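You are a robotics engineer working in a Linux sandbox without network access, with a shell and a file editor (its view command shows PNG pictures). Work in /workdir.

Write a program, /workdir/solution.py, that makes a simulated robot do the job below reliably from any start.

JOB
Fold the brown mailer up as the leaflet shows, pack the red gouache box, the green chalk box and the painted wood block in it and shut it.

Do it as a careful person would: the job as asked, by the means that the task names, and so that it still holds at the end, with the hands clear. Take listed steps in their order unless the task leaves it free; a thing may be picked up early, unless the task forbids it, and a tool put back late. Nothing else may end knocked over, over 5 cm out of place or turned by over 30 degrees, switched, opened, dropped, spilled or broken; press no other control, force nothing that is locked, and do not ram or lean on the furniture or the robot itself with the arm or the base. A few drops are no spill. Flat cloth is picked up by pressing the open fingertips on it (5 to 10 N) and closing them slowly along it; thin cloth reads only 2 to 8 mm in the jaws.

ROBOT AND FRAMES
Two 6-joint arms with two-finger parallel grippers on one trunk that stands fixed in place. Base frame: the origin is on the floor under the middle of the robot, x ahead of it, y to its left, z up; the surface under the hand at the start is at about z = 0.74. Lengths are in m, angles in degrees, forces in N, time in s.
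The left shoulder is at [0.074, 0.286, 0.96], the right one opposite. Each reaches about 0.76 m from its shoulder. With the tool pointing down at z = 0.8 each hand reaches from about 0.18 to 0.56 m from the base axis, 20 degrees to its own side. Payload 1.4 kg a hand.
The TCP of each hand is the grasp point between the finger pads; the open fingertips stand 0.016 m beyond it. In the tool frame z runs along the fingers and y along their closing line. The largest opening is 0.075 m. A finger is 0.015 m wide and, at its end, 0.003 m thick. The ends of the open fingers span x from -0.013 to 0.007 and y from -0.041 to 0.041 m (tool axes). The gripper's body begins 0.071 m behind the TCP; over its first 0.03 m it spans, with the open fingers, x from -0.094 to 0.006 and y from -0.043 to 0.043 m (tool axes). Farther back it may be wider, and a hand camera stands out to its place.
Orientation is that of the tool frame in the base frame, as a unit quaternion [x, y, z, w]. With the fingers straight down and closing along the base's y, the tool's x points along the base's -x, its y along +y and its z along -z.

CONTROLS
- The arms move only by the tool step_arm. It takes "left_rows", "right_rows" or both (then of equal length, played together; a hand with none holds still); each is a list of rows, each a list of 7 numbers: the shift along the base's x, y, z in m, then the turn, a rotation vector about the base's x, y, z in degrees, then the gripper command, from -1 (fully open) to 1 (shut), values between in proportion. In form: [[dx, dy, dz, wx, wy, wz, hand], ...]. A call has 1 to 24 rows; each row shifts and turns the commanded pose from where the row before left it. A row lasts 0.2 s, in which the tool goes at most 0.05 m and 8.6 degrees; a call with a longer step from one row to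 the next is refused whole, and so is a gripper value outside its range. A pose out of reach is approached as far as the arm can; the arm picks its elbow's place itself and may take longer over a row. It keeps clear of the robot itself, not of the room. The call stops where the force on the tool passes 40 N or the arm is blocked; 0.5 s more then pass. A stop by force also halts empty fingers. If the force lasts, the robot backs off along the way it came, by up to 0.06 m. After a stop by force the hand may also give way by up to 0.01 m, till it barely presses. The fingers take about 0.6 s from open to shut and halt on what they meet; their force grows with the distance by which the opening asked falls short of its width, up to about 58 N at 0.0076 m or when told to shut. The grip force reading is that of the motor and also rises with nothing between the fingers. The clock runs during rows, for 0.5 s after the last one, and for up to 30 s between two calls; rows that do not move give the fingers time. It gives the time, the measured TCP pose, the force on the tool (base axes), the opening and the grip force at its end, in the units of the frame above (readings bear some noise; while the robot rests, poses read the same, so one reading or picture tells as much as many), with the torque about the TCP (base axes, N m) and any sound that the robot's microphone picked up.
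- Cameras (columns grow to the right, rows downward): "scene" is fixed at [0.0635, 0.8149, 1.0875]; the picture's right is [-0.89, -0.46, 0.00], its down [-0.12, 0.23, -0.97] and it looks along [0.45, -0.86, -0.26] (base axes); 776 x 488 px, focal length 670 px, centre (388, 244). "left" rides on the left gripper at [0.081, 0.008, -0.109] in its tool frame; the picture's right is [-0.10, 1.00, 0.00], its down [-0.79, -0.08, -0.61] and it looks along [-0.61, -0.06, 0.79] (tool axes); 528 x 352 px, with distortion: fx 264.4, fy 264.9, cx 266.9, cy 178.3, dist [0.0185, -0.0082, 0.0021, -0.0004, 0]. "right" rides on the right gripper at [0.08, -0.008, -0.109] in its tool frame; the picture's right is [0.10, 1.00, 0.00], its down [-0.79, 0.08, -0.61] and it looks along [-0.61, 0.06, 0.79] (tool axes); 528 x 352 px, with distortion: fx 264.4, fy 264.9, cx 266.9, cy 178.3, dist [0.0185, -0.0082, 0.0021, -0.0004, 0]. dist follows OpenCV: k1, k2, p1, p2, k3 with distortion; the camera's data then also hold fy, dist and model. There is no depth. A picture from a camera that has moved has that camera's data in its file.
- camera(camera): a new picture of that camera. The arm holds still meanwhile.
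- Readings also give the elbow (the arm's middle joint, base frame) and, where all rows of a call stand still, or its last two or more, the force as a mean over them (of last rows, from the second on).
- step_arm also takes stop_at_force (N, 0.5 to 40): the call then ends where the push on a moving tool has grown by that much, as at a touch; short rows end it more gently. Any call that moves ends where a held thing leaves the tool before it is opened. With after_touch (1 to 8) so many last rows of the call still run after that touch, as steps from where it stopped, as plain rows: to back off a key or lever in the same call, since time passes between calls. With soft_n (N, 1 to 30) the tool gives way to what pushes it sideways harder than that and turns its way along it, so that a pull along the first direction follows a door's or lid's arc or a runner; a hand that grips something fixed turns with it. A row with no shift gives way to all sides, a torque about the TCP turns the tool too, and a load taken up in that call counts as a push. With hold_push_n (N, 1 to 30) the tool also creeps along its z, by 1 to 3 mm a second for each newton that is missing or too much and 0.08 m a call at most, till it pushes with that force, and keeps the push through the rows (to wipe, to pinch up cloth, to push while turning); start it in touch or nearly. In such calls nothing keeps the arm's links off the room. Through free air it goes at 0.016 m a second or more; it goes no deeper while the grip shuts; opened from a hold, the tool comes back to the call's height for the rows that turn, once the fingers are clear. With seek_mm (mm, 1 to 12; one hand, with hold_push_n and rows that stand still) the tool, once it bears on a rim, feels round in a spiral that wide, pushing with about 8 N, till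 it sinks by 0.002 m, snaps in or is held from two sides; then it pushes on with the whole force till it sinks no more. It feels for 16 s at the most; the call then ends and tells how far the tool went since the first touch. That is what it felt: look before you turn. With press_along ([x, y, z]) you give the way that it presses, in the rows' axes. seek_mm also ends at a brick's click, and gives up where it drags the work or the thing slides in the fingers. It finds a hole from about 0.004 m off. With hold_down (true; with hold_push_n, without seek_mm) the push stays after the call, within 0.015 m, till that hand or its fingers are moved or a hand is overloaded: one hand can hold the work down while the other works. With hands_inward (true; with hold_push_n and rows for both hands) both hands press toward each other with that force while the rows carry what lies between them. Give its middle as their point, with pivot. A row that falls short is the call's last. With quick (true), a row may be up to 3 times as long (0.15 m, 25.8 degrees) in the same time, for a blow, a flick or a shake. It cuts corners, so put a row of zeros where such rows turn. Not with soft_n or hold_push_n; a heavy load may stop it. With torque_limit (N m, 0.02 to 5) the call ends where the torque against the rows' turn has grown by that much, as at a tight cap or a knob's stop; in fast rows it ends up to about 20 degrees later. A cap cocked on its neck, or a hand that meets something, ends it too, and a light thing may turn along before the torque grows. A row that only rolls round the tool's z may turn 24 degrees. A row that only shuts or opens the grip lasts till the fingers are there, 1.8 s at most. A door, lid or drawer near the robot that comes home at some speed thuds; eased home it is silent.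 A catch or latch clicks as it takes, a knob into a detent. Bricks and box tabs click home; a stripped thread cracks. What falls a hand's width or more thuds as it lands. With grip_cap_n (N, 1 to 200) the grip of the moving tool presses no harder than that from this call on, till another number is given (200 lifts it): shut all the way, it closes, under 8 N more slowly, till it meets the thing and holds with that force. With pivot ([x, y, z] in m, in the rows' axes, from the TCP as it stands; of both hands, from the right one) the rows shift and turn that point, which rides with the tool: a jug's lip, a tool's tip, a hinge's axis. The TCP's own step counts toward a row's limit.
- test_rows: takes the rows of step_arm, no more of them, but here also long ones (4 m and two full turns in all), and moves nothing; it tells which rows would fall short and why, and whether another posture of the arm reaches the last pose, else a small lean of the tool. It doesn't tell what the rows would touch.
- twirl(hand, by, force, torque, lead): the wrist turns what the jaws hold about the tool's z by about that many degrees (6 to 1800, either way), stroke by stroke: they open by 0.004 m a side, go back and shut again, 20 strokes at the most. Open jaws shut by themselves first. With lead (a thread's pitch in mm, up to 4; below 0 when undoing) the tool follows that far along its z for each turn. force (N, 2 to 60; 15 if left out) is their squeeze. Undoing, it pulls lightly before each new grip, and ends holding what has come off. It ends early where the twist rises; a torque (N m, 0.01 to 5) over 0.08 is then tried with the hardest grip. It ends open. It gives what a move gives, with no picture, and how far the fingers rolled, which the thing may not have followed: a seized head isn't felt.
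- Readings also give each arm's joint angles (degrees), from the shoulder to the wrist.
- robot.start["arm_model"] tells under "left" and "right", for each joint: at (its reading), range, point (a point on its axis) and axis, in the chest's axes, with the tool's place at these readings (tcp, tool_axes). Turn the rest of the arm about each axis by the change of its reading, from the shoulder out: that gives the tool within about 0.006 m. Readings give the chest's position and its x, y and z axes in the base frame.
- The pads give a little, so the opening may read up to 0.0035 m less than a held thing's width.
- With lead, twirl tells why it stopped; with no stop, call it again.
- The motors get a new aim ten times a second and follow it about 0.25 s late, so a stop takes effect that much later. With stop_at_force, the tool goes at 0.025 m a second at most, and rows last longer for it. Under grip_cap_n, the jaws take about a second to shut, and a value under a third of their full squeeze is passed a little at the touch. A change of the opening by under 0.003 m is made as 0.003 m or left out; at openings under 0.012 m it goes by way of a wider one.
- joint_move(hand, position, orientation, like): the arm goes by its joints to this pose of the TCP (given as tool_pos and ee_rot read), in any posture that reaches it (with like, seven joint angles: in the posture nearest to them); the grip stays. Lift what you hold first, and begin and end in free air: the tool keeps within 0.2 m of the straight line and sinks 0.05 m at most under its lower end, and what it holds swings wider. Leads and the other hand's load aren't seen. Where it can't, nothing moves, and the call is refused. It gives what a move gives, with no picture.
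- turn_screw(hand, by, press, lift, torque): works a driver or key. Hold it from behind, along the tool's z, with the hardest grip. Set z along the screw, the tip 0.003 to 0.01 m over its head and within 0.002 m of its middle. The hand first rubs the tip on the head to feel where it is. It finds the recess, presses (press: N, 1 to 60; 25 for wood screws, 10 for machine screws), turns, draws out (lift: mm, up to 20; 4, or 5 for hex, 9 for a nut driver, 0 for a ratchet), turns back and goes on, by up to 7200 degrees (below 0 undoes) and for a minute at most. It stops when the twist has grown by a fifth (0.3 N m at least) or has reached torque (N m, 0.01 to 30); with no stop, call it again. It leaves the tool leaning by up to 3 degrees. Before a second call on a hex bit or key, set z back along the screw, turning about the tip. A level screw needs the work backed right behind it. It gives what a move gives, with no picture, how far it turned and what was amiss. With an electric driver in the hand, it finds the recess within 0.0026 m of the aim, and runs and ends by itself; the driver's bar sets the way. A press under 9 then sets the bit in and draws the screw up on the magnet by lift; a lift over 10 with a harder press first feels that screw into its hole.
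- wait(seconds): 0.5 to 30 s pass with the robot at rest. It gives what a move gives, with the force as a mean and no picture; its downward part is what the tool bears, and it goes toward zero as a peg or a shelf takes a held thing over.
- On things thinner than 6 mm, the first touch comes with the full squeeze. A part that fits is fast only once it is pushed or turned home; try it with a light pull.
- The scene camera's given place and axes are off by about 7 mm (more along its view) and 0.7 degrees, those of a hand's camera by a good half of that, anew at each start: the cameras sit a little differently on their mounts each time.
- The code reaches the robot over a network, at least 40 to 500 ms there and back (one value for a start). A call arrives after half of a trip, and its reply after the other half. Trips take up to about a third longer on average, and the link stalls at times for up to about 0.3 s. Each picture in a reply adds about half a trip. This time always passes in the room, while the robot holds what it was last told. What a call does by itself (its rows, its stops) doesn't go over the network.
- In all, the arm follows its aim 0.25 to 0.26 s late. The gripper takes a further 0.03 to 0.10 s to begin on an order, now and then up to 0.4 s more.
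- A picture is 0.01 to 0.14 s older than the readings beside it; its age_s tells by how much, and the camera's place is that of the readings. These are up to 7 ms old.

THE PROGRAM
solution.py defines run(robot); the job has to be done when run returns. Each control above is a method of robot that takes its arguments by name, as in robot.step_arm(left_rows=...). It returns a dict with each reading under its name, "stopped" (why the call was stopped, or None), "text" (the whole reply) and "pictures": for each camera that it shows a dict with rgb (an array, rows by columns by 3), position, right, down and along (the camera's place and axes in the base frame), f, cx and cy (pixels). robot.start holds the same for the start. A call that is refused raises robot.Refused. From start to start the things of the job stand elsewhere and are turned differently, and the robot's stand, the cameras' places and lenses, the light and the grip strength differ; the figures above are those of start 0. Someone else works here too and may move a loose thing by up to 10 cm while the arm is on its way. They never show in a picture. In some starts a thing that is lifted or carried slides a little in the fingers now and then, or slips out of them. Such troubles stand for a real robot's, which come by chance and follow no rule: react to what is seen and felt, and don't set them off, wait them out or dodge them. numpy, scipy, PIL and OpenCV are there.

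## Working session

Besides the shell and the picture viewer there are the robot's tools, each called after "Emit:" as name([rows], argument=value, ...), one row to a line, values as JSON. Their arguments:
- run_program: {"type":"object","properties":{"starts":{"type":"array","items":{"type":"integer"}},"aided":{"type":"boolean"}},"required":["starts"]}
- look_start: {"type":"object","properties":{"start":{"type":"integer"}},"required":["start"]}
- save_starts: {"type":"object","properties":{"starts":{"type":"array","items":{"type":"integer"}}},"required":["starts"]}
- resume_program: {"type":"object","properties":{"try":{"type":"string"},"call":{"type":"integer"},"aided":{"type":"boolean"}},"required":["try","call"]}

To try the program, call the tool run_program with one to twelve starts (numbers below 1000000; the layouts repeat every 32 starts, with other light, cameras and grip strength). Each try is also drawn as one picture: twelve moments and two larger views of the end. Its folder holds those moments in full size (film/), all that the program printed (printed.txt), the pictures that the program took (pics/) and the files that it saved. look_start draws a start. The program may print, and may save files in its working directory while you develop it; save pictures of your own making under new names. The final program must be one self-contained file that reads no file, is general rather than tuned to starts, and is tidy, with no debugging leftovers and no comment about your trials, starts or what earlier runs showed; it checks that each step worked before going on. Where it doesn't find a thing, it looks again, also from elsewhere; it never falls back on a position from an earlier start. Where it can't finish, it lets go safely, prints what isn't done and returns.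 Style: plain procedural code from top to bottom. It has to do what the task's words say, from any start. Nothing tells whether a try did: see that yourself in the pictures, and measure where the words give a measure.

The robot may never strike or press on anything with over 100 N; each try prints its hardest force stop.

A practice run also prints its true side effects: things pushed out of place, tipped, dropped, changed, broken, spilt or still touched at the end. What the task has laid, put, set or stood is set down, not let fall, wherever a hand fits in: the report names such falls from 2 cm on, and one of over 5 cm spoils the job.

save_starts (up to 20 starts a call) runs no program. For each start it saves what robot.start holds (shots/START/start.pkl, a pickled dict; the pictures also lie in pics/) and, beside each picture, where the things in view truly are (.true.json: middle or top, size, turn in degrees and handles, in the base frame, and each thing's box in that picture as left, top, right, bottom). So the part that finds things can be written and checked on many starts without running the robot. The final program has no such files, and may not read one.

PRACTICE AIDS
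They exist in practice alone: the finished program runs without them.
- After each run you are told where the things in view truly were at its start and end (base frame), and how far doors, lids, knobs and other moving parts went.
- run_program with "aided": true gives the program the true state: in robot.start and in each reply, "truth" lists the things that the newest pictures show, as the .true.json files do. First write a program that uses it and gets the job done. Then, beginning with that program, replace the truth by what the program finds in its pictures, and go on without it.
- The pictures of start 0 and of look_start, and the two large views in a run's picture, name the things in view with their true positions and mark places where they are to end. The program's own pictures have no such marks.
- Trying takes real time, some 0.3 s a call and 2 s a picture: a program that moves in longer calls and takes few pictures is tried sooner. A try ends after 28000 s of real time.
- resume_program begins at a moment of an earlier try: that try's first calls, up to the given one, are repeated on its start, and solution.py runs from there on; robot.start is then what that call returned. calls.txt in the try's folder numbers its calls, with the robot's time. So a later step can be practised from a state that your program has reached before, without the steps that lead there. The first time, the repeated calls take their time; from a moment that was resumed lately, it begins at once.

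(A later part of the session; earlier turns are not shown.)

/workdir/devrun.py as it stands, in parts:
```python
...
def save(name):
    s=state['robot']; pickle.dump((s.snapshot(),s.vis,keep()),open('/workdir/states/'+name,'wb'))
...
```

```bash
cd /workdir && cat vision.py
```

```text
import cv2
from scipy.ndimage import map_coordinates
from scipy.optimize import least_squares
from motion import *

CARD = 3.0
BACKLASH = np.array([0.15, 0.07, 0, 0.1, 0.1, 0.15])
FINGER = np.array([(6.5, 6.5, -9), (6.5, 3.0, 16), (6.5, 0.5, 16), (-5, 0.5, 16), (-19, 1.1, 4)])
# length, width, height, and the share of the top that shows the item's main colour
ITEMS = {'red gouache box': (78, 46, 17, 0.72), 'green chalk box': (72, 42, 16, 0.5), 'painted wood block': (66, 50, 16, 0.9)}
MAP_CORNER, MAP_CELL, MAP_SIZE = np.array([0.0, -700]), 3.0, (300, 500)


def mirrored(half):
    return half + [(-u, v) for u, v in half[::-1]]


def mailer_panels():
    """name: parent, a point of the crease, its axis, outline. In the flat blank u runs along the front wall and v towards the lid."""
    panels = {'base': (None, (0, 0), (1, 0), mirrored([(90.7, -56.5), (90.7, 56.5)])),
              'front': ('base', (0, -56.5), (-1, 0), mirrored([(88.5, -125.2), (88.5, -56.5)])),
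              'back': ('base', (0, 56.5), (1, 0), mirrored([(88.5, 56.5), (88.5, 125.7)])),
              'lid': ('back', (0, 125.7), (1, 0), mirrored([(81, 125.7), (81, 235.3)])),
              'tuck': ('lid', (0, 235.3), (1, 0), mirrored([(77, 235.3), (77, 277), (74.5, 288), (66, 296), (55, 299)]))}
    ear = [(87.4, 60), (141, 61), (141, 107), (118, 121), (87.4, 123)]
    for side in (1, -1):
        for name, parent, crease, outline in [
                ('front ear', 'front', 87.4, [(u, -v) for u, v in ear]), ('back ear', 'back', 87.4, ear),
                ('outer', 'base', 90.7, [(90.7, -57.7), (159.8, -57.7), (159.8, 57.7), (90.7, 57.7)]),
                ('top', ('outer', side), 159.8, [(159.8, -57.7), (166.7, -53.5), (166.7, 53.5), (159.8, 57.7)]),
                ('inner', ('top', side), 166.7, [(166.7, -53.5), (235, -50.6), (235, -40), (237.5, -38), (237.5, -20), (235, -18),
                                                 (235, 18), (237.5, 20), (237.5, 38), (235, 40), (235, 50.6), (166.7, 53.5)]),
                ('wing', 'lid', 79.7, [(79.7, 128), (99.5, 132.7), (109, 138.3), (118.3, 146.2), (130.4, 159.3), (142, 175.5), (142, 208), (79.7, 230)])]:
            panels[name, side] = (parent, (side * crease, 0), (0, -side), [(side * u, v) for u, v in outline])
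    return panels


def along_edges(corners, spacing, shortest=0):
    points, directions = [], []
    for a, b in zip(corners, corners[1:]):
        length = np.linalg.norm(b - a)
        if length > shortest:
            count = max(1, int(length / spacing))
            points += [a + (b - a) * (i + 0.5) / count for i in range(count)]
            directions += [(b - a) / length] * count
    return np.array(points), np.array(directions)


def panel_edges():
    """For points along all panel edges: the panel's number, the point, the edge's direction and the way out of the panel."""
    parts = []
    for i, corners in enumerate(CORNERS):
        points, directions = along_edges(np.vstack([corners, corners[:1]]), 5, shortest=10)
        outward = np.cross(directions, [0, 0, 1])
        outward *= np.sign(((points - corners.mean(0)) * outward).sum())
        parts.append((np.full(len(points), i), points, directions, outward))
    return [np.concatenate(part) for part in zip(*parts)]


PANELS = mailer_panels()
CORNERS = [np.c_[outline, np.zeros(len(outline))] for *_, outline in PANELS.values()]
EDGES = panel_edges()


def panel_frames(pose, folds):
    """Rotations and shifts that take each panel from the flat blank to its place in the room."""
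    frames = {None: (rot_z(pose[2]), np.array([pose[0], pose[1], TABLE + CARD / 2]))}
    for name, (parent, point, axis, _) in PANELS.items():
        rot, shift = frames[parent]
        folded = rot @ turn_matrix(np.multiply([*axis, 0], folds[name])) if folds.get(name) else rot
        frames[name] = folded, shift + (rot - folded) @ [*point, 0]
    return [np.array(part[1:]) for part in zip(*frames.values())]


def placed(frames, panel, points):
    return np.einsum('nij,nj->ni', frames[0][panel], points) + frames[1][panel]


def given_camera(shot):
    return 1000 * np.array(shot['position']), turn_matrix(turn_vector(np.array([shot['right'], shot['down'], shot['along']]).T))


def start_arm(hand):
    pos, rot = read_pose(hand)
    eye, axes = given_camera(state['reply']['pictures'][HANDS[hand]])
    mount = rot.T @ (eye - pos), rot.T @ axes
    state[hand] = dict(offsets=np.zeros(6), shift=np.zeros(3), mount=mount, given_mount=mount)
    start_from_readings(hand)


def picture_from(hand, shot):
    arm = state[hand]
    eye, axes = given_camera(shot)
    rot = axes @ arm['given_mount'][1].T
    joints = inverse(hand, eye - rot @ arm['given_mount'][0], rot)[0] - BACKLASH * arm['heading']
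    rgb = cv2.GaussianBlur(shot['rgb'].astype(np.float32), (0, 0), 0.7)
    warmth = (rgb[..., 0] - rgb[..., 1]) / (rgb.sum(2) + 20)
    blueness = (rgb[..., 2] - rgb[..., 1]) / (rgb.sum(2) + 20)
    if 'table_colour' not in arm:
        lit = rgb.mean(2) > 70
        green = lit & (warmth + blueness < np.percentile((warmth + blueness)[lit], 8) + 0.04)
        arm['table_colour'] = np.median(warmth[green]), np.median(blueness[green])
    return dict(hand=hand, joints=joints, gap=read_gap(hand), rgb=rgb,
                warmth=(warmth - arm['table_colour'][0]) / 0.105, blueness=(blueness - arm['table_colour'][1]) / 0.105,
                lens=(shot['f'], shot.get('fy', shot['f']), shot['cx'], shot['cy'], *shot.get('dist', [0] * 5)))


def take_picture(hand):
    return picture_from(hand, state['robot'].camera(camera=HANDS[hand])['pictures'][HANDS[hand]])


def mounted(mount, change):
    return mount[0] + change[3:6], turn_matrix(change[:3]) @ mount[1]


def camera_of(picture, arm=None):
    arm = arm or state[picture['hand']]
    pos, rot = forward(picture['hand'], picture['joints'] + arm['offsets'])
    return pos + arm['shift'] + rot @ arm['mount'][0], rot @ arm['mount'][1], picture['lens']


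def project(camera, points):
    pos, axes, (fx, fy, cx, cy, k1, k2, p1, p2, _) = camera
    local = (points - pos) @ axes
    depth = np.maximum(local[..., 2], 1)
    x, y = local[..., 0] / depth, local[..., 1] / depth
    r = np.minimum(x * x + y * y, 2.5)
    bend = 1 + k1 * r + k2 * r * r
    x, y = x * bend + 2 * p1 * x * y + p2 * (r + 2 * x * x), y * bend + p1 * (r + 2 * y * y) + 2 * p2 * x * y
    return np.stack([fx * x + cx, fy * y + cy], -1)


def sample(image, pixels):
    return map_coordinates(image, [pixels[..., 1], pixels[..., 0]], order=1, cval=np.nan)


def across(camera, points, directions, outward):
    """Pixels of points on edges, and there the picture's unit normals to the edges."""
    pixels = project(camera, points)
    normals = (project(camera, points + directions) - pixels)[:, ::-1] * [1, -1]
    normals /= np.linalg.norm(normals, axis=1, keepdims=True) + 1e-9
    return pixels, normals * np.sign(((project(camera, points + outward) - pixels) * normals).sum(1, keepdims=True))


def profiles(image, pixels, normals, reach):
    return sample(image, pixels[:, None] + np.arange(-reach - 3, reach + 3.1, 0.5)[:, None] * normals[:, None])


def steepest(values, allowed, reach):
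    """Place and height of the steepest allowed rise in each profile."""
    rise = np.nan_to_num(values[:, 8:-4] - values[:, 4:-8])
    best = (rise * allowed).argmax(1).clip(1, rise.shape[1] - 2)
    rows = np.arange(len(best))
    a, b, c = rise[rows, best - 1], rise[rows, best], rise[rows, best + 1]
    return (best + np.clip((c - a) / (2 * (2 * b - a - c) + 1e-9), -1, 1)) / 2 - reach, b * allowed[rows, best]


def misses(camera, points, pixels, normals):
    return ((project(camera, points) - pixels) * normals).sum(1)


def find_finger_edges(picture, mount, reach):
    parts = []
    for side in (1, -1):
        points, directions = along_edges((FINGER + [0, picture['gap'] / 2, 0]) * [1, side, 1], 2.5)
        parts.append((points, directions, (points - [0, side * (picture['gap'] / 2 + 3), -15]) / 20))
    points, directions, outward = [np.vstack(part) for part in zip(*parts)]
    pixels, normals = across((*mount, picture['lens']), points, directions, outward)
    values = profiles(picture['rgb'].mean(2), pixels, normals, reach)
    shift, height = steepest(values, (values[:, :-12] < 85) & (values[:, 12:] > 1.6 * values[:, :-12]), reach)
    return points[height > 15], (pixels + shift[:, None] * normals)[height > 15], normals[height > 15]


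def silhouette(camera, frames, shape):
    mask = np.zeros(shape, np.uint8)
    for corners, rot, shift in zip(CORNERS, *frames):
        slab = np.vstack([corners + [0, 0, CARD / 2], corners - [0, 0, CARD / 2]]) @ rot.T + shift
        cv2.fillConvexPoly(mask, cv2.convexHull(np.int32(8 * project(camera, slab).clip(-3000, 3000))), 1, shift=3)
    return mask


def find_outline(picture, camera, frames, reach):
    """Where the mailer's outline really stands out against the table: panel, point on it, pixel, normal."""
    panel, points, directions, outward = EDGES
    turned = (frames[0], 0 * frames[1])
    directions, outward = placed(turned, panel, directions), placed(turned, panel, outward)
    middle = placed(frames, panel, points)
    pixels, normals = across(camera, middle, directions, outward)
    face = np.sign(((project(camera, middle + frames[0][panel, :, 2]) - pixels) * normals).sum(1))
    points = points + np.outer(face, [0, 0, CARD / 2])
    pixels = project(camera, placed(frames, panel, points))
    covered = silhouette(camera, frames, picture['warmth'].shape).astype(np.float32)
    clear = sample(covered, pixels + 2.5 * normals) + sample(covered, pixels + 5 * normals) < 0.1
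    values = -profiles(picture['warmth'], pixels[clear], normals[clear], reach)
    shift, height = steepest(values, (values[:, :-12] < -0.65) & (values[:, 12:] > -0.35), reach)
    found = np.flatnonzero(clear)[height > 0.3]
    return panel[found], points[found], pixels[found] + shift[height > 0.3, None] * normals[found], normals[found]


def map_points(up=0):
    cells = np.moveaxis(np.indices(MAP_SIZE), 0, -1) * MAP_CELL + MAP_CORNER
    return np.dstack([cells, np.full(MAP_SIZE, TABLE + up)])


def map_mask(polygons):
    mask = np.zeros(MAP_SIZE, np.uint8)
    for corners in polygons:
        cv2.fillPoly(mask, [np.int32(8 * (corners[:, :2] - MAP_CORNER)[:, ::-1] / MAP_CELL)], 1, shift=3)
    return mask


def footprint(pose, folds={}):
    return map_mask([corners @ rot.T + shift for corners, rot, shift in zip(CORNERS, *panel_frames(pose, folds))])


def search_blank(picture):
    """Best match of the flat blank in one picture: score (1 is perfect) and pose."""
    pixels = project(camera_of(picture), map_points())
    warmth, light = sample(picture['warmth'], pixels), sample(picture['rgb'].mean(2), pixels)
    seen = np.float32(1.0 * ((abs(warmth - 1) < 0.45) & (light > 55)) - ((warmth < 0.3) & (light > 55)))
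    half, middle, best = 110, np.array(MAP_SIZE) // 2, (-1, None)
    seen = np.pad(seen, half)
    for yaw in range(-180, 180, 4):
        inside = footprint([*(MAP_CORNER + middle * MAP_CELL), yaw])[middle[0] - half:middle[0] + half + 1, middle[1] - half:middle[1] + half + 1]
        inner, rim = inside - cv2.erode(inside, np.ones((17, 17))), cv2.dilate(inside, np.ones((17, 17))) - inside
        template = np.float32(inner / inner.sum() + inside / inside.sum() - 2.0 * rim / rim.sum()) / 4
        _, score, _, (j, i) = cv2.minMaxLoc(cv2.matchTemplate(seen, template, cv2.TM_CCORR))
        if score > best[0]:
            best = score, np.array([*(MAP_CORNER + MAP_CELL * np.array([i, j])), yaw])
    return best


def calibrate(views, pose):
    """Fits the blank's pose and both arms' joint offsets, places and camera mounts. views: a picture and a first guess of the pose in it.
    Also gives for each picture the number of outline points that agree."""
    def arms_of(x):
        return {hand: dict(offsets=own[:6], shift=own[12:], mount=mounted(state[hand]['given_mount'], own[6:12]))
                for hand, own in zip(HANDS, np.split(x[3:], 2))}

    def residuals(x):
        frames, arms, parts = panel_frames(x[:3], {}), arms_of(x), [x[3:] / np.tile(np.repeat([3, 3.5, 0.3, 3.5, 8], 3), 2)]
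        for picture, (panel, points, *found), fingers in zip(pictures, outlines, finger_edges):
            arm = arms[picture['hand']]
            parts.append(0.3 * misses(camera_of(picture, arm), placed(frames, panel, points), *found))
            parts.append(0.5 * misses((*arm['mount'], picture['lens']), *fingers))
        for picture in pictures[-2:]:
            arm = arms[picture['hand']]
            parts.append((forward(picture['hand'], picture['joints'] + arm['offsets'])[0] + arm['shift'] - forward(picture['hand'], picture['joints'])[0]) / 8)
        return np.concatenate(parts)

    x = np.r_[pose, np.zeros(30)]
    for reach, count in [(14, 2), (9, 2), (16, None), (9, None), (5, None), (3, None)]:
        pictures, arms = [picture for picture, _ in views[:count]], arms_of(x)
        outlines = [find_outline(picture, camera_of(picture, arms[picture['hand']]), panel_frames(guess if reach == 14 else x[:3], {}), reach)
                    for picture, guess in views[:count]]
        finger_edges = [find_finger_edges(picture, arms[picture['hand']]['mount'], reach) for picture in pictures]
        x = least_squares(residuals, x, loss='soft_l1', f_scale=max(reach / 8, 0.6), ftol=1e-4, x_scale='jac').x
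    frames, arms = panel_frames(x[:3], {}), arms_of(x)
    return x[:3], arms, [(abs(misses(camera_of(picture, arms[picture['hand']]), placed(frames, panel, points), *found)) < 2).sum()
                         for picture, (panel, points, *found) in zip(pictures, outlines)]


def fit_mailer(pictures, pose, folds, loose={}, reaches=(16, 9, 5, 3), doubt=(15, 15, 5)):
    """Refines the pose and the loose creases (name: doubt in degrees). Also gives the number of outline points that agree."""
    first = np.r_[pose, [folds.get(name, 0) for name in loose]]
    cameras = [camera_of(picture) for picture in pictures]
    frames_of = lambda x: panel_frames(x[:3], {**folds, **dict(zip(loose, x[3:]))})

    def residuals(x):
        frames = frames_of(x)
        errors = [0.3 * misses(camera, placed(frames, panel, points), *found) for camera, (panel, points, *found) in zip(cameras, outlines)]
        return np.concatenate([(x - first) / np.r_[doubt, list(loose.values())], *errors])

    x = first
    for reach in reaches:
        outlines = [find_outline(picture, camera, frames_of(x), reach) for picture, camera in zip(pictures, cameras)]
        fit = least_squares(residuals, x, loss='soft_l1', f_scale=max(reach / 16, 0.4), ftol=1e-4)
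        x = fit.x
    return x[:3], {**folds, **dict(zip(loose, x[3:]))}, int((abs(fit.fun[len(x):]) < 0.75).sum())


def card_coloured(picture):
    return (abs(picture['warmth'] - 1.15) < 0.55) & (picture['blueness'] < -0.22) & (picture['rgb'].mean(2) > 30)


def bare_table(picture):
    return (abs(picture['warmth']) < 0.4) & (abs(picture['blueness']) < 0.3) & (picture['rgb'].mean(2) > 45)


def before_table(picture):
    """Pixels that have the table behind them. Elsewhere the floor and the furniture may look like card."""
    mask = np.zeros(picture['warmth'].shape, np.uint8)
    pos, axes, _ = camera = camera_of(picture)
    points = map_points()[state['table']]
    points = points[(points - pos) @ axes[:, 2] > 60]
    columns, rows = np.int32(project(camera, points).round()).T
    inside = (columns >= 0) & (columns < mask.shape[1]) & (rows >= 0) & (rows < mask.shape[0])
    mask[rows[inside], columns[inside]] = 1
    return cv2.morphologyEx(mask, cv2.MORPH_CLOSE, np.ones((9, 9))) > 0


def card_or_table(picture):
    return np.float32(card_coloured(picture) & before_table(picture)) - bare_table(picture)


def search_mailer(pictures, pose, folds, loose):
    """Coarse match of the mailer's silhouette, by its pose and the loose creases, starting from what is expected."""
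    views = [(camera_of(picture), card_or_table(picture)) for picture in pictures]
    expected = x = np.r_[[folds.get(name, 0) for name in loose], pose]

    def match(x):
        frames = panel_frames(x[-3:], {**folds, **dict(zip(loose, x))})
        return sum(seen[silhouette(camera, frames, seen.shape) > 0].sum() for camera, seen in views) - 3 * abs(x - expected).sum()

    for step in (24, 12, 12, 6, 3):
        for i, way in enumerate(np.diag([1] * len(loose) + [1, 1, 0.3])):
            trials = x + np.outer(step * np.arange(-4, 5), way)
            x = max((trial for trial in trials if i >= len(loose) or -15 < trial[i] < 125), key=match, default=x)
    return x[-3:], {**folds, **dict(zip(loose, x))}


def nearest_panels(camera, frames, rays):
    """For every second pixel, the number (from 1) of the panel that is seen there."""
    nearness, panels = np.zeros(rays.shape[:2], np.float32), np.zeros(rays.shape[:2], np.uint8)
    for number, (corners, rot, shift) in enumerate(zip(CORNERS, *frames), 1):
        outline = np.int32(4 * project(camera, corners @ rot.T + shift).clip(-3000, 3000))
        inside = cv2.fillPoly(np.zeros_like(panels), [outline], 1, shift=3) > 0
        near = rays @ rot[:, 2] / ((shift - camera[0]) @ rot[:, 2])
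        inside &= near > nearness
        nearness[inside], panels[inside] = near[inside], number
    return panels


def search_crease(pictures, pose, folds, name):
    """The angle of one crease at which the silhouette matches and each panel is evenly lit. This also tells card in front of card."""
    angles = np.arange(-6, 121, 6)
    scores, shapes = np.zeros(len(angles)), [panel_frames(pose, {**folds, name: angle}) for angle in angles]
    for picture in pictures:
        _, axes, (fx, fy, cx, cy, *_) = camera = camera_of(picture)
        rows, columns = np.indices(picture['warmth'].shape)[:, ::2, ::2]
        rays = np.dstack([(columns - cx) / fx, (rows - cy) / fy, np.ones(rows.shape)]) @ axes.T
        card, seen, light = card_coloured(picture)[::2, ::2], card_or_table(picture)[::2, ::2], np.log(picture['rgb'].mean(2)[::2, ::2] + 10)
        for i, frames in enumerate(shapes):
            panels = nearest_panels(camera, frames, rays)
            panel, lit = panels[card & (panels > 0)], light[card & (panels > 0)]
            mean = np.bincount(panel, lit) / np.maximum(np.bincount(panel), 1)
            scores[i] += seen[panels > 0].sum() - 2 * np.minimum(abs(lit - mean[panel]), 0.6).sum()
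    return float(angles[scores.argmax()])


def table_seen(pictures):
    """Map of the places at which some picture shows the bare table."""
    seen = np.zeros(MAP_SIZE, bool)
    for picture in pictures:
        seen |= sample(np.float32(bare_table(picture)), project(camera_of(picture), map_points())) > 0.9
    return seen


def looks_like(item, picture, in_box):
    warmth, blueness, light = picture['warmth'], picture['blueness'], picture['rgb'].mean(2)
    if item == 'red gouache box':
        return (warmth > 2) & (blueness > -0.5) & (light > 25)
    if item == 'green chalk box':
        return (warmth < (-0.3 if in_box else -0.6)) & (blueness < 0.6) & (blueness > -0.8) & (light > 20)
    table = np.float32(bare_table(picture))
    table_light = cv2.GaussianBlur(light * table, (0, 0), 15) / (cv2.GaussianBlur(table, (0, 0), 15) + 0.01)
    return (blueness > 0.3) & (blueness < 1.6) & (warmth < 0.9) & (light > np.maximum(0.7 * table_light, 60))


def search_item(item, picture, near, radius, floor=0):
    """Best match of an item's top around a place, if it lies this high above the table: score (1 is usual) and pose."""
    length, width, height, coloured = ITEMS[item]
    grid = lambda half: np.moveaxis(np.indices((2 * half + 1,) * 2) - half, 0, -1) * MAP_CELL
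    cells = grid(int(radius / MAP_CELL) + 25) + near[:2]
    pixels = project(camera_of(picture), np.insert(cells, 2, TABLE + floor + height, axis=2))
    alike = np.nan_to_num(sample(np.float32(looks_like(item, picture, floor > 0)), pixels))
    foreign = alike + np.nan_to_num(sample(np.float32(~bare_table(picture)), pixels), nan=1) * (0 if floor else 0.5)
    best = -1, None
    for yaw in range(0, 180, 6):
        outside = (abs(grid(25) @ rot_z(yaw)[:2, :2]) - [length / 2, width / 2]).max(2)
        inside, rim = np.float32((outside < 0) * (1 + (outside > -9))), np.float32((outside > 3) & (outside < 27))
        scores = cv2.matchTemplate(alike, inside / inside.sum(), cv2.TM_CCORR) - cv2.matchTemplate(foreign, rim / rim.sum(), cv2.TM_CCORR)
        _, score, _, (j, i) = cv2.minMaxLoc(scores / coloured)
        if score > best[0]:
            best = score, np.r_[cells[i + 25, j + 25], yaw]
    return best


def fit_item(item, picture, pose, floor=0):
    """Refines an item's pose on its outline. Also gives the share of the outline that agrees."""
    length, width, height, _ = ITEMS[item]
    corners = np.array([(1, 1, 0), (-1, 1, 0), (-1, -1, 0), (1, -1, 0), (1, 1, 0)]) * [length / 2, width / 2, 0]
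    points, directions = along_edges(corners, 4)
    outward = np.cross(directions, [0, 0, 1])
    camera, colour = camera_of(picture), np.log(picture['rgb'] + 30)
    lying = lambda pose, points: points @ rot_z(pose[2]).T + [*pose[:2], TABLE + floor]
    points[:, 2] = height * (((camera[0] - lying(pose, points)) * (outward @ rot_z(pose[2]).T)).sum(1) < 0)
    for reach in (9, 5, 3):
        pixels, normals = across(camera, lying(pose, points), directions @ rot_z(pose[2]).T, outward @ rot_z(pose[2]).T)
        values = np.stack([profiles(colour[..., i], pixels, normals, reach) for i in range(3)], -1)
        values = values - values[:, -1:]
        values = -np.minimum(np.linalg.norm(values - 0.7 * values.mean(2, keepdims=True), axis=2), 0.4)
        shift, rise = steepest(values, values[:, 12:] > -0.08, reach)
        found = rise > 0.04
        target = (pixels + shift[:, None] * normals)[found], normals[found]
        fit = least_squares(lambda x: np.r_[(x - pose) / 15, misses(camera, lying(x, points[found]), *target)], pose, loss='cauchy', f_scale=reach / 4)
        pose = fit.x
    return pose, (abs(fit.fun[3:]) < 2).sum() / len(points)
```

```bash
cd /workdir && ls runs/071_start119/ && ls runs/071_start119/pics | tr '\n' ' ' && python3 -c "
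from PIL import Image
import glob
fs=['148_left','149_right','162_left','163_right','283_left','284_right']
import os
ims=[]
for f in fs:
    g=glob.glob('runs/071_start119/pics/'+f+'*.png')
    print(g)
    ims.append(Image.open(g[0]).convert('RGB'))
W,H=ims[0].size
s=Image.new('RGB',(W*2,H*3))
for i,im in enumerate(ims): s.paste(im,((i%2)*W,(i//2)*H))
s.save('v/l119.png')
"; cat runs/071_start119/printed.txt; cat wrapper.py; cat devrun.py
```

```text
calls.txt
film
film.png
pics
printed.txt
solution.py
000_left.json 000_left.png 000_right.json 000_right.png 000_scene.json 000_scene.png 002_left.json 002_left.png 003_right.json 003_right.png 006_left.json 006_left.png 007_right.json 007_right.png 010_left.json 010_left.png 011_right.json 011_right.png 013_left.json 013_left.png 014_right.json 014_right.png 017_left.json 017_left.png 018_right.json 018_right.png 020_left.json 020_left.png 021_right.json 021_right.png 024_left.json 024_left.png 025_right.json 025_right.png 027_left.json 027_left.png 028_right.json 028_right.png 031_left.json 031_left.png 032_right.json 032_right.png 034_left.json 034_left.png 035_right.json 035_right.png 037_left.json 037_left.png 038_right.json 038_right.png 041_left.json 041_left.png 042_right.json 042_right.png 045_left.json 045_left.png 046_right.json 046_right.png 048_left.json 048_left.png 049_right.json 049_right.png 052_left.json 052_left.png 053_right.json 053_right.png 058_right.json 058_right.png 069_right.json 069_right.png 078_left.json 078_left.png 079_right.json 079_right.png 089_left.json 089_left.png 090_right.json 090_right.png 100_left.json 100_left.png 101_right.json 101_right.png 117_left.json 117_left.png 118_right.json 118_right.png 148_left.json 148_left.png 149_right.json 149_right.png 162_left.json 162_left.png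 163_right.json 163_right.png 176_left.json 176_left.png 177_right.json 177_right.png 190_left.json 190_left.png 191_right.json 191_right.png 204_left.json 204_left.png 205_right.json 205_right.png 224_left.json 224_left.png 225_right.json 225_right.png 227_left.json 227_left.png 228_right.json 228_right.png 230_left.json 230_left.png 231_right.json 231_right.png 243_left.json 243_left.png 244_right.json 244_right.png 257_left.json 257_left.png 258_right.json 258_right.png 270_left.json 270_left.png 271_right.json 271_right.png 283_left.json 283_left.png 284_right.json 284_right.png ['runs/071_start119/pics/148_left.png']
['runs/071_start119/pics/149_right.png']
['runs/071_start119/pics/162_left.png']
['runs/071_start119/pics/163_right.png']
['runs/071_start119/pics/283_left.png']
['runs/071_start119/pics/284_right.png']
Done: finding the mailer
Done: making room on the table
Done: turning the blank
Done: lifting the front wall's edge
Done: folding the back wall
Not done: folding the front wall, turning the box, folding the left ears, folding the right ears, locking the left side, locking the right side, packing the red gouache box, packing the green chalk box, packing the painted wood block, folding the tuck, folding the left wing, folding the right wing, shutting the lid
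import sys; sys.path.insert(0,'/workdir')
from devrun import *
def run(robot): guarded(robot,lambda:whole())
"""dev wrapper for the real simulator (and the stand-in)"""
import os,time,pickle,traceback,numpy as np
np.set_printoptions(precision=1,suppress=True,linewidth=200)
import steps
from steps import *
SH={'front wall':'F','back wall':'B','lid':'Lid','tuck flap':'T','left ':'l','right ':'r','front ear':'fe','back ear':'be','outer wall':'O','wall top':'t','inner wall':'I','lid wing':'W'}
def short(n):
    n=n[13:]
    for a,b in SH.items():
        if n==a or (a not in('lid',) and a in n): n=n.replace(a,b)
    return n
def truth(): return state['reply'].get('truth') or []
def true_of(name):
    for t in truth():
        if t['name']==name: return np.array([t['centre'][0]*1000,t['centre'][1]*1000,t['yaw']])
def box_truth(): return true_of('brown mailer')
def true_folds():
    o={}
    for t in truth():
        n=t['name'][13:]
        if 'now' in t and t['name'].startswith('brown mailer '):
            s=1 if n.startswith('right') else -1 if n.startswith('left') else 0; n=n.split(' ',1)[1] if s else n
            n={'front wall':'front','back wall':'back','tuck flap':'tuck','outer wall':'outer','wall top':'top','inner wall':'inner','lid wing':'wing'}.get(n,n); o[(n,s) if s else n]=t['now']
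    return o
LAST={}; SHOW=[0]; EXACT=[]
def note(tag,hand=None):
    o='%3d %3.0f %-6s'%(state['robot'].ncalls,state['reply']['time'],tag); Rb=rot_z(wrap(state['box'][2],90)) if 'box' in state else np.eye(3); I=lambda v:'('+','.join('%d'%round(x) for x in v)+')'
    for h in ([hand] if hand in(1,-1) else list(HANDS) if hand==2 else []):
        p,R=read_tip(h); a=state[h]['aim']; m=np.array([1,h,1])
        o+=' %s e%s w%.0f F%s g%.0f'%(HANDS[h][0],I((p-a['at'])@Rb*m),np.linalg.norm(turn_vector(R@a['rot'].T)),I(reading(h,'contact_force')@Rb*m),read_gap(h))
    for t in truth():
        if 'now' in t and abs(t['now']-LAST.get(t['name'],0))>1.5: o+=' %s=%d'%(short(t['name']),round(t['now'])); LAST[t['name']]=t['now']
    if EXACT and tag=='crest': T=true_folds(); o+=' |'+' '.join('%.1f'%T[n,-hand] if (n,-hand) in T else '-' for n in('outer','top','inner'))+'|'
    b=box_truth()
    if b is not None and 'box' in state:
        d=b-state['box']; d[2]=wrap(d[2])
        if np.abs(d-LAST.get('box',0)).max()>1: o+=' box'+I(d); LAST['box']=d
    for t in truth():
        if t['name']=='brown mailer' and t.get('tilt'): o+=' tilt%d'%t['tilt']
    if state.get('margin',99)<6: o+=' margin%d'%state['margin']
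    state['margin']=99; r=state['robot']
    o+=' '.join(getattr(r,'heard',[])); r.heard=[]
    if type(r).__name__=='Sim':
        if getattr(r,'clear',999)<45: o+=' CLEAR%d'%r.clear
        r.clear=999; t=r.touch; r.touch={}; g={}
        for (a,b),f in t.items():
            if f>.3 and (hand not in(1,-1) or a.startswith(HANDS[hand]) or 'finger' not in a or b not in('base',)):
                k=a[0]+a.split()[-1].replace('finger','f').split('.')[0]+'|'+(short(' '*13+b) if 'finger' not in b else b); g[k]=max(g.get(k,0),f)
        o+='  {'+' '.join('%s %.0f'%x for x in g.items() if x[1]>SHOW[0])+'}'
        o+=' <'+' '.join('%s|%s %.0f'%(short(' '*13+a),short(' '*13+b),f) for (a,b),f in getattr(r,'cards',{}).items() if f>max(1,SHOW[0]))+'>'; r.cards={(0,0):0}
    print(o,flush=True)
import motion
steps.note=motion.note=note
class Proxy:
    def __init__(s,r,n): s.r=r; s.ncalls=n; s.heard=[]; s.Refused=r.Refused; s.start=r.start
    def call(s,name,**kw):
        assert time.time()-T0[0]<LIMIT[0],'out of real time'
        o=getattr(s.r,name)(**kw); s.ncalls+=1
        if name=='camera': SEEN.append(o.get('truth') or [])
        s.heard+=[' ['+l[:70]+']' for l in o['text'].split('\n') if any(w in l.lower() for w in('sound','hear','microphone','click','thud','snap'))]; return o
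    def step_arm(s,**k): return s.call('step_arm',**k)
    def camera(s,**k): return s.call('camera',**k)
    def test_rows(s,**k): return s.call('test_rows',**k)
    def wait(s,**k): return s.call('wait',**k)
    def joint_move(s,**k): return s.call('joint_move',**k)
def begin(robot,resume=None):
    state.clear(); LAST.clear(); hooks()
    if resume:
        n,st=pickle.load(open('/workdir/runs/%s/%s.pkl'%resume,'rb')); state.update(st,robot=Proxy(robot,n))
        for h in HANDS: state[h]['aim'].setdefault('contact',np.zeros(3)); state[h]['command']=(*state[h]['command'][:2],state[h]['aim']['gap'])
        if 'truth' in robot.start: state['reply']['truth']=robot.start['truth']
    else:
        state.update(robot=robot if type(robot).__name__=='Sim' else Proxy(robot,0),reply=robot.start)
        for h in HANDS:
            if robot.start['pictures']: start_arm(h)
            else: state[h]=dict(offsets=np.zeros(6),shift=np.zeros(3)); start_from_readings(h)
def keep(): return {k:(dict(v,pictures={}) if k=='reply' else v) for k,v in state.items() if k not in('robot','dev') and not callable(v)}
def mark(name):
    pickle.dump((state['robot'].ncalls,keep()),open(name+'.pkl','wb')); print('MARK',name,'call',state['robot'].ncalls,'real %.0f'%(time.time()-T0[0]))
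T0=[0]; LIMIT=[9000]
def guarded(robot,f,resume=None):
    T0[0]=time.time(); begin(robot,resume)
    try: f()
    except Exception: print(traceback.format_exc()[-900:]); mark('failed')
    finally: print('\n'*3000)
def snap(hand=None):
    return state['robot'].camera(camera=HANDS.get(hand,'scene'))
# stand-in
def local(s,exact=True):
    begin(s)
    if exact:
        for h in HANDS: state[h]['offsets']=s.off[HANDS[h]].copy(); start_from_readings(h)
        state['box']=box_truth()
def save(name):
    s=state['robot']; pickle.dump((s.snapshot(),s.vis,keep()),open('/workdir/states/'+name,'wb'))
def load(name):
    from sim import Sim
    snap,vis,st=pickle.load(open('/workdir/states/'+name,'rb')); s=Sim.__new__(Sim); s.__dict__.update(snap); s.vis=vis; s.film=[]; s.hook=None; s.filmdt=None
    state.clear(); state.update(st,robot=s); hooks(); return s
FAR=[(.33,-.45,0),(.5,-.45,0),(.45,.52,0)]
def look(loose,name=None,**kw):
    pics=look_at_box(loose,**kw); T=true_folds(); note('look')
    print('      agree',state['agree'],' '.join('%s %.0f/%s'%(k if isinstance(k,str) else k[0]+'%+d'%k[1],state['folds'][k],'%.0f'%T[k] if k in T else '?') for k in loose))
    if name: pickle.dump((pics,T,box_truth(),{k:v for k,v in state.items() if k not in('robot','dev')}),open(name+'.pics','wb'))
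def known():
    state['folds'].update(true_folds())
def preset(folds,box=(.4,0,-90),**kw):
    """stand-in with creases already set: name -> (largest angle, angle now)"""
    from sim import Sim
    import mujoco
    s=Sim(15,mailer=box,items=kw.pop('items',FAR),render=kw.pop('render',False),**kw)
    for h in HANDS: pass
    local(s); move_both({h:[key(h,-40,230,150,20,20)] for h in HANDS})
    for n,(mx,now) in folds.items():
        for c in [c for c in s.cr if c==n or c.split(' ',1)[-1]==n]:
            i=s.cr.index(c); s.amax[i]=np.radians(mx); s.d.qpos[s.ca[i]]=np.radians(now); s.rest[i]=max(np.radians(now*.84),.57*np.radians(mx)-.15); s.anchor[i]=np.radians(now)+.02
    mujoco.mj_forward(s.m,s.d); pause(.5); state['box']=box_truth(); state['folds']=true_folds(); note('preset'); return s
WALLS={'front wall':(160,89),'back wall':(162,90),'tuck flap':(70,10)}
EARS=dict(WALLS,**{'front ear':(160,85),'back ear':(145,82)})
def full(tag='full',cams=(None,1,-1)):
    T={}
    for c in cams:
        for t in snap(c).get('truth') or []: T[t['name']]=t
    state['reply']['truth']=list(T.values()); LAST.clear(); note(tag)
TRAY=dict(WALLS,**{'front wall':(142,90),'back wall':(142,90),'front ear':(160,90),'back ear':(145,90),'outer wall':(92,90),'wall top':(90,90),'inner wall':(125,90)})
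STACK=[(.405,0,0,.0032),(.405,0,0,.0204),(.405,0,0,.0366)]

SEEN=[]; OVERRIDE=[]; SCENE=[]
def merge(n):
    T={t['name']:t for t in truth()}
    for L in SEEN[-n:]: T.update({t['name']:t for t in L})
    if T: state['reply']['truth']=list(T.values())
def nm(k): return k if isinstance(k,str) else k[0]+'%+d'%k[1]
def dump(tag,*data):
    if type(state['robot']).__name__!='Sim': pickle.dump((*data,{k:v for k,v in keep().items() if k not in('table','work area','reply')}),open('%s%03d.pics'%(tag,state['robot'].ncalls),'wb'))
def half(p): return dict(p,rgb=cv2.imencode('.jpg',np.uint8(p['rgb'].round()),[1,98,cv2.IMWRITE_JPEG_SAMPLING_FACTOR,cv2.IMWRITE_JPEG_SAMPLING_FACTOR_444])[1],warmth=0,blueness=0)
def whole_pic(p):
    rgb=np.float32(cv2.imdecode(p['rgb'],1)); c=state[p['hand']]['table_colour']; S=rgb.sum(2)+20
    return dict(p,rgb=rgb,warmth=((rgb[...,0]-rgb[...,1])/S-c[0])/.105,blueness=((rgb[...,2]-rgb[...,1])/S-c[1])/.105)
def looked(pics,loose,pose,folds,agree,n):
    merge(len(pics)); T=true_folds(); B=box_truth(); dump('look',list(map(half,pics)),loose,T,B); bad=''
    txt=' '.join('%s %.0f/%s'%(nm(k),folds[k],'%.0f'%T[k] if k in T else '?') for k in loose)
    if B is not None:
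        d=pose-B; d[2]=wrap(d[2]); txt+=' err%s'%d
        if np.hypot(*d[:2])>18 or abs(d[2])>5: bad=' WRONG POSE'; pose=B.copy() if OVERRIDE else pose
    for k in loose:
        if k in T and abs(T[k]-folds[k])>15: bad+=' WRONG '+nm(k); folds[k]=T[k] if OVERRIDE else folds[k]
    if SCENE and type(state['robot']).__name__!='Sim': snap(); merge(1)
    state['box']=pose; note('look'); print('         agree %d/%d'%(agree,n),txt,bad,flush=True); return pose,folds
def item_err(item,pose):
    t=true_of(item)
    if t is None: return '?'
    d=pose-t; d[2]=wrap(d[2],180); return str(d)
def hovered(item,score,pic,grip): merge(1); dump('item',half(pic),item,true_of(item)); print('         %s score %.2f at %s err %s grip %s'%(item[:5],score,state['items'][item],item_err(item,state['items'][item]),np.array(grip)))
def packed(item,score,pose,pic):
    merge(1); dump('in',half(pic),item,true_of(item)); t=true_of(item); B=box_truth()
    print('         %s score %.2f err %s'%(item[:5],score,item_err(item,pose)),'' if t is None or B is None else 'from box %s'%np.r_[(t-B)[:2],wrap(t[2]-B[2]-90,180)],[(round(x['centre'][2]*1000-740),x.get('tilt',0)) for x in truth() if x['name']==item])
def surveyed():
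    merge(4); print('         edge',state['edge'],'far',state['far'],'lid hand',state['lid_hand'],'box',state['box'],*['%s %.2f %s'%(i[:3],s,item_err(i,p)) for i,(s,p) in state['found'].items()])
    m=np.dstack([state['table']*120,state['table']*120+state['work area']*100,state['work area']*100]).astype('u1')
    for p in state['items'].values(): m[distance_to(p)<25]=255
    cv2.imwrite('map.png',m[::-1,::-1])
def hooks(): state.update(looked=looked,hovered=hovered,boxed=packed,surveyed=surveyed)
TAGS='survey cleared turn edge back front box ears+1 ears-1 side+1 side-1 red gre pai tuck wing+1 wing-1 shut'.split()
def whole(first=None,last=None,tries=None):
    for name,(what,*job) in list(zip(TAGS,jobs()))[TAGS.index(first) if first else 0:TAGS.index(last)+1 if last else None]:
        print('==',name); EXACT[:]=[1]*name.startswith('side'); SCENE[:]=[1]*(name[:4] in('tuck','wing','shut')); need(persist(*job),what); mark(name)
    if not last: withdraw(); full('end')
def which(robot,cands):
    """the (run, mark) whose reply is the one that this resumed run starts with"""
    for c in cands:
        n,st=pickle.load(open('/workdir/runs/%s/%s.pkl'%c[:2],'rb'))
        if np.allclose(st['reply']['left_tool_pos'],robot.start['left_tool_pos'],atol=6e-4) and abs(st['reply']['time']-robot.start['time'])<1: return c
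    raise SystemExit('no mark fits')
def resumed(robot,cands,tries=1):
    c=which(robot,cands); print('began',time.strftime('%X'),c); guarded(robot,lambda:whole(*c[2:],tries=tries),c[:2])
```

View /workdir/v/l119.png

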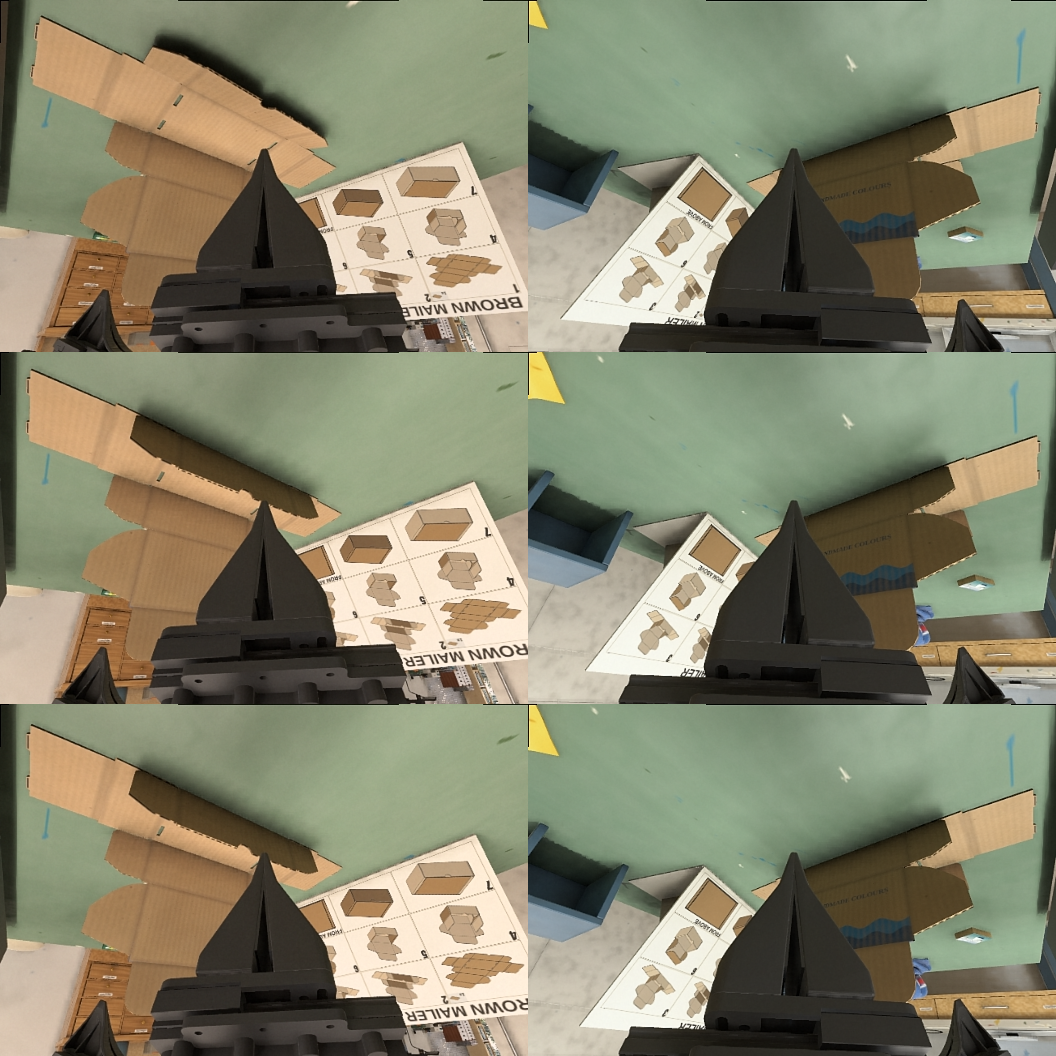

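```bash
cd /workdir && cat runs/071_start119/calls.txt | sed -n 1,165p | cut -c1-110 | awk 'NR<12 || NR>135'; cat runs/071_start119/pics/148_left.json; cat motion.py
```

```text
1 2.2 s step_arm
2 2.3 s camera
3 2.4 s camera
4 6.0 s step_arm
5 6.1 s camera
6 6.2 s camera
7 11.2 s step_arm
8 11.3 s camera
9 11.4 s camera
10 14.8 s step_arm
11 14.9 s camera
136 288.7 s step_arm
137 291.0 s step_arm
138 294.2 s step_arm
139 299.7 s wait
140 301.7 s step_arm
141 304.0 s step_arm
142 309.2 s step_arm
143 311.8 s step_arm
144 311.9 s camera
145 312.0 s camera
146 315.4 s step_arm
147 320.8 s step_arm
148 324.0 s step_arm
149 326.2 s step_arm
150 329.4 s step_arm
151 335.0 s wait
152 337.0 s step_arm
153 339.4 s step_arm
154 344.7 s step_arm
155 347.3 s step_arm
156 347.3 s camera
157 347.5 s camera
158 350.9 s step_arm
159 356.3 s step_arm
160 359.5 s step_arm
161 361.7 s step_arm
162 364.9 s step_arm
163 370.4 s wait
164 372.4 s step_arm
165 374.6 s step_arm
{"position": [0.2469, 0.3678, 1.0188], "right": [0.7726, 0.6344, 0.0229], "down": [0.3175, -0.4175, 0.8514], "along": [0.5497, -0.6506, -0.5241], "f": 264.4, "cx": 266.9, "cy": 178.3, "fy": 264.9, "dist": [0.0185, -0.0082, 0.0021, -0.0004, 0], "model": "radial", "age_s": 0.041}import itertools
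import re
import numpy as np
from scipy.spatial.transform import Rotation

HANDS = {1: 'left', -1: 'right'}       # a hand is named by the sign of y on its side
TABLE = 740.0
FINGER_TIP = 16.0
OPEN = 75.0
LIMITS = np.array([[-148, 173], [-88, 118], [2, 175], [-88, 88], [2, 178], [-118, 118.0]])
STIFFNESS = np.array([80, 80, 80, 10, 10, 10.0])
FRICTION_LAG = np.array([0.42, 0, 1.12, 1.45, 1.25, 1.1])       # degrees; the shoulder's grows with the arm's reach
FLANGE = np.array([[0, 0, 1.0], [0, 1, 0], [-1, 0, 0]])
PALM = np.array([6, 0, -87.0])
DOWN = np.diag([-1.0, 1, -1])
state = {}


def note(tag, hand=None): pass


class Trouble(Exception):
    pass


def sin(angle):
    return np.sin(np.radians(angle))


def cos(angle):
    return np.cos(np.radians(angle))


def rot_x(angle):
    c, s = cos(angle), sin(angle)
    return np.array([[1, 0, 0], [0, c, -s], [0, s, c]])


def rot_y(angle):
    c, s = cos(angle), sin(angle)
    return np.array([[c, 0, s], [0, 1, 0], [-s, 0, c]])


def rot_z(angle):
    c, s = cos(angle), sin(angle)
    return np.array([[c, -s, 0], [s, c, 0], [0, 0, 1]])


def turn_vector(rot):
    return Rotation.from_matrix(rot).as_rotvec(degrees=True)


def turn_matrix(vector):
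    return Rotation.from_rotvec(vector, degrees=True).as_matrix()


def wrap(angle, period=360):
    return (angle + period / 2) % period - period / 2


def forward(hand, q):
    rot = rot_z(-hand * q[0])
    pos = np.array([60, 300 * hand, 960.0]) + rot @ [20, 0, 0]
    rot = rot @ rot_y(q[1])
    pos = pos + rot @ [0, 0, 264]
    rot = rot @ rot_y(q[2] - 90)
    pos = pos + rot @ [245, 0, 60]
    rot = rot @ rot_y(q[3])
    pos = pos + rot @ [74, 0, 0]
    rot = rot @ rot_z(hand * (q[4] - 90)) @ rot_x(-hand * q[5])
    return pos + rot @ [166.3, 0, -44], rot @ FLANGE


def room_in_joints(q):
    return min((q - LIMITS[:, 0]).min(), (LIMITS[:, 1] - q).min())


def inverse(hand, pos, rot):
    wrist = pos - 166.3 * rot[:, 2] - 44 * rot[:, 0] - [60, 300 * hand, 960]
    azimuth = np.degrees(np.arctan2(wrist[1], wrist[0]))
    m = rot_z(-azimuth) @ rot @ FLANGE.T
    pitch, yaw, roll = np.degrees([np.arctan2(-m[2, 0], m[0, 0]), np.arcsin(m[1, 0]), np.arctan2(-m[1, 2], m[1, 1])])
    out, up = np.hypot(wrist[0], wrist[1]) - 20 - 74 * cos(pitch), wrist[2] + 74 * sin(pitch)
    span, forearm = np.hypot(out, up), np.hypot(245, 60)
    rise = np.arctan2(up, out) + np.arccos(min(1, (264 ** 2 + span ** 2 - forearm ** 2) / (528 * span)))
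    dip = np.degrees(np.arctan2(60, 245) - np.arctan2(up - 264 * np.sin(rise), out - 264 * np.cos(rise)))
    rise = np.degrees(rise)
    q = np.array([-hand * azimuth, 90 - rise, dip + rise, pitch - dip, 90 + hand * yaw, -hand * roll])
    return q, min(room_in_joints(q), 264 + forearm - span)


def tip_of(hand, q):
    pos, rot = forward(hand, q)
    return pos + FINGER_TIP * rot[:, 2], rot


def reading(hand, name):
    return np.array(state['reply'][HANDS[hand] + '_' + name])


def read_pose(hand):
    return 1000 * reading(hand, 'tool_pos'), Rotation.from_quat(reading(hand, 'ee_rot')).as_matrix()


def read_joints(hand):
    return inverse(hand, *read_pose(hand))[0]


def true_tip(hand, q):
    at, rot = tip_of(hand, q + state[hand]['offsets'])
    return at + state[hand]['shift'], rot


def read_tip(hand):
    return true_tip(hand, read_joints(hand))


def read_gap(hand):
    return 1000 * float(reading(hand, 'finger_gap'))


def start_from_readings(hand):
    arm = state[hand]
    at, rot = read_tip(hand)
    gap = arm['aim']['gap'] if 'aim' in arm else read_gap(hand)
    arm.update(command=(*read_pose(hand), gap), joints=read_joints(hand), heading=np.zeros(6))
    arm['aim'] = dict(at=at, rot=rot, gap=gap, push=np.zeros(3), contact=np.zeros(3))


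def path(hand, keys):
    points = [state[hand]['aim']]
    for key in keys:
        first = points[-1]
        last = {name: np.asarray(key.get(name, first[name]), float) for name in first}
        turn = turn_vector(last['rot'] @ first['rot'].T)
        rows = int(np.ceil(max(np.linalg.norm(last['at'] - first['at']) / key.get('step', 35), np.linalg.norm(turn) / 7,
                               abs(last['gap'] - first['gap']) / 25, key.get('rows', 1))))
        for t in np.arange(1, rows + 1) / rows:
            point = {name: first[name] + t * (last[name] - first[name]) for name in ('at', 'gap', 'push', 'contact')}
            points.append(dict(point, rot=turn_matrix(t * turn) @ first['rot']))
    return points[1:]


def joints_for(hand, at, rot):
    """Joint angles that put the fingertips at a place. Where a joint's range ends, the tool is tilted a little."""
    outward = (at - [60, 300 * hand, 0]) * [1, 1, 0]
    outward /= np.linalg.norm(outward)
    for axis, tilt in itertools.product([np.cross(outward, [0, 0, 1]), np.array([0, 0, 1]), outward], sorted(range(-15, 16), key=abs)):
        tilted = turn_matrix(tilt * axis) @ rot
        q, margin = inverse(hand, at - FINGER_TIP * tilted[:, 2], tilted)
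        margin = min(margin, room_in_joints(q - state[hand]['offsets']) - 2)
        if margin > 0:
            state['margin'] = min(state.get('margin', 99), margin - abs(tilt))
            return q
    raise Trouble('a place is out of reach of the %s arm' % HANDS[hand])


def command_for(hand, point):
    arm = state[hand]
    q = joints_for(hand, point['at'] - arm['shift'], point['rot'])
    contacts = np.array([at + rot @ point['contact'] for at, rot in (tip_of(hand, q + 0.01 * axis) for axis in np.eye(7, 6))])
    levers = (contacts[:6] - contacts[6]) / np.radians(0.01) / 1000
    q = q - arm['offsets']
    arm['heading'] = np.clip(arm['heading'] + (q - arm['joints']) / 0.25, -1, 1)
    arm['joints'], arm['aim'] = q, point
    reach = np.linalg.norm((point['at'] - 126 * point['rot'][:, 2])[:2] - [60, 300 * hand])
    lead = (FRICTION_LAG + [0, (reach - 50) / 210, 0, 0, 0, 0]) * arm['heading'] + np.degrees(levers @ point['push'] / STIFFNESS)
    return forward(hand, np.clip(q + lead, *(LIMITS + [0.3, -0.3]).T))


def step_between(first, last):
    return np.r_[(last[0] - first[0]) / 1000, turn_vector(last[1] @ first[1].T), np.clip(1 - 2 * last[2] / OPEN, -1, 1)]


def in_reach(hand, *points):
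    """Asks the robot whether the hand keeps clear of its body through these places, even if it comes a little nearer."""
    arm = state[hand]
    try:
        joints = [joints_for(hand, point['at'] - arm['shift'] - [8, 0, 0], point['rot']) - arm['offsets'] for point in points]
        poses = [arm['command']] + [(*forward(hand, q), OPEN) for q in joints]
        rows = [step_between(*pair).tolist() for pair in zip(poses, poses[1:])]
        return 'fall short' not in state['robot'].test_rows(**{HANDS[hand] + '_rows': rows})['text']
    except (Trouble, state['robot'].Refused):
        return False


def rows_through(poses):
    """Rows that take each hand through its commanded poses, and for each row the number of the pose that it heads for."""
    rows, targets = {hand: [] for hand in poses}, []
    for i in range(1, max(map(len, poses.values()))):
        steps = {hand: step_between(own[min(i - 1, len(own) - 1)], own[min(i, len(own) - 1)]) for hand, own in poses.items()}
        parts = int(max(max(np.linalg.norm(step[:3]) / 0.049, np.linalg.norm(step[3:6]) / 8.5) for step in steps.values())) + 1
        targets += [i] * parts
        for hand, step in steps.items():
            rows[hand] += [np.r_[step[:6] / parts, step[6]].tolist()] * parts
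    return rows, targets


def play(poses, options):
    """Gives the number of the pose at which the robot stopped, or None."""
    rows, targets = rows_through(poses)
    for first in range(0, len(targets), 24):
        reply = state['robot'].step_arm(**{HANDS[hand] + '_rows': rows[hand][first:first + 24] for hand in rows}, **options)
        state['reply'] = reply
        state['clicks'] = state.get('clicks', 0) + reply['text'].count('click')
        if reply['stopped'] or 'out of reach' in reply['text']:
            row = re.search(r'row (\d+)', reply['text'])
            return targets[first + (int(row[1]) - 1 if row else 0)]


def between(first, last, count):
    turn = turn_vector(last[1] @ first[1].T)
    return [(first[0] + t * (last[0] - first[0]), turn_matrix(t * turn) @ first[1], last[2]) for t in np.linspace(0, 1, count + 1)]


def move_both(keys, **options):
    """A cap on the grip slows the fingers, so it is lifted unless they hold something.
    After a stop the robot takes its measured poses as commanded ones, so both hands go on from there."""
    if not any(state[hand]['aim']['gap'] == 0 and read_gap(hand) > 1.5 for hand in keys):
        options.setdefault('grip_cap_n', 200)
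    poses = {hand: [state[hand]['command']] + [(*command_for(hand, point), point['gap']) for point in path(hand, keys[hand])] for hand in keys}
    for hand in keys:
        state[hand]['command'] = poses[hand][-1]
    for attempt in range(4):
        stop = play(poses, options)
        if stop is None:
            return
        reason = state['reply']['text'].split('\n')[-1] if state['reply']['stopped'] else 'out of reach'
        note('STOP ' + reason[:70])
        state['adrift'] = True
        if not state['reply']['stopped'] or (attempt and 'left the tool' not in reason):
            break
        rest = {hand: poses.get(hand, [])[stop:] or [state[hand]['command']] for hand in HANDS}
        poses = {hand: between(read_pose(hand), rest[hand][0], 4) + rest[hand][1:] for hand in HANDS}
    for hand in HANDS:
        start_from_readings(hand)
    raise Trouble('a move was cut short: ' + reason)


def regain_command():
    """After a stop the commanded poses are known only roughly. In free air, a move by the joints sets them anew."""
    if state.pop('adrift', False):
        for hand in HANDS:
            pos, rot, _ = state[hand]['command']
            try:
                state['reply'] = state['robot'].joint_move(hand=HANDS[hand], position=(pos / 1000).tolist(), orientation=Rotation.from_matrix(rot).as_quat().tolist(),
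                                                           like=reading(hand, 'joint angles').tolist())
            except state['robot'].Refused:
                state['adrift'] = True
            note('regain', hand)


def move(hand, *keys, **options):
    move_both({hand: keys}, **options)


def shut(hand, force):
    move(hand, dict(gap=0), dict(rows=3), grip_cap_n=force)


def pause(seconds):
    state['reply'] = state['robot'].wait(seconds=seconds)
```

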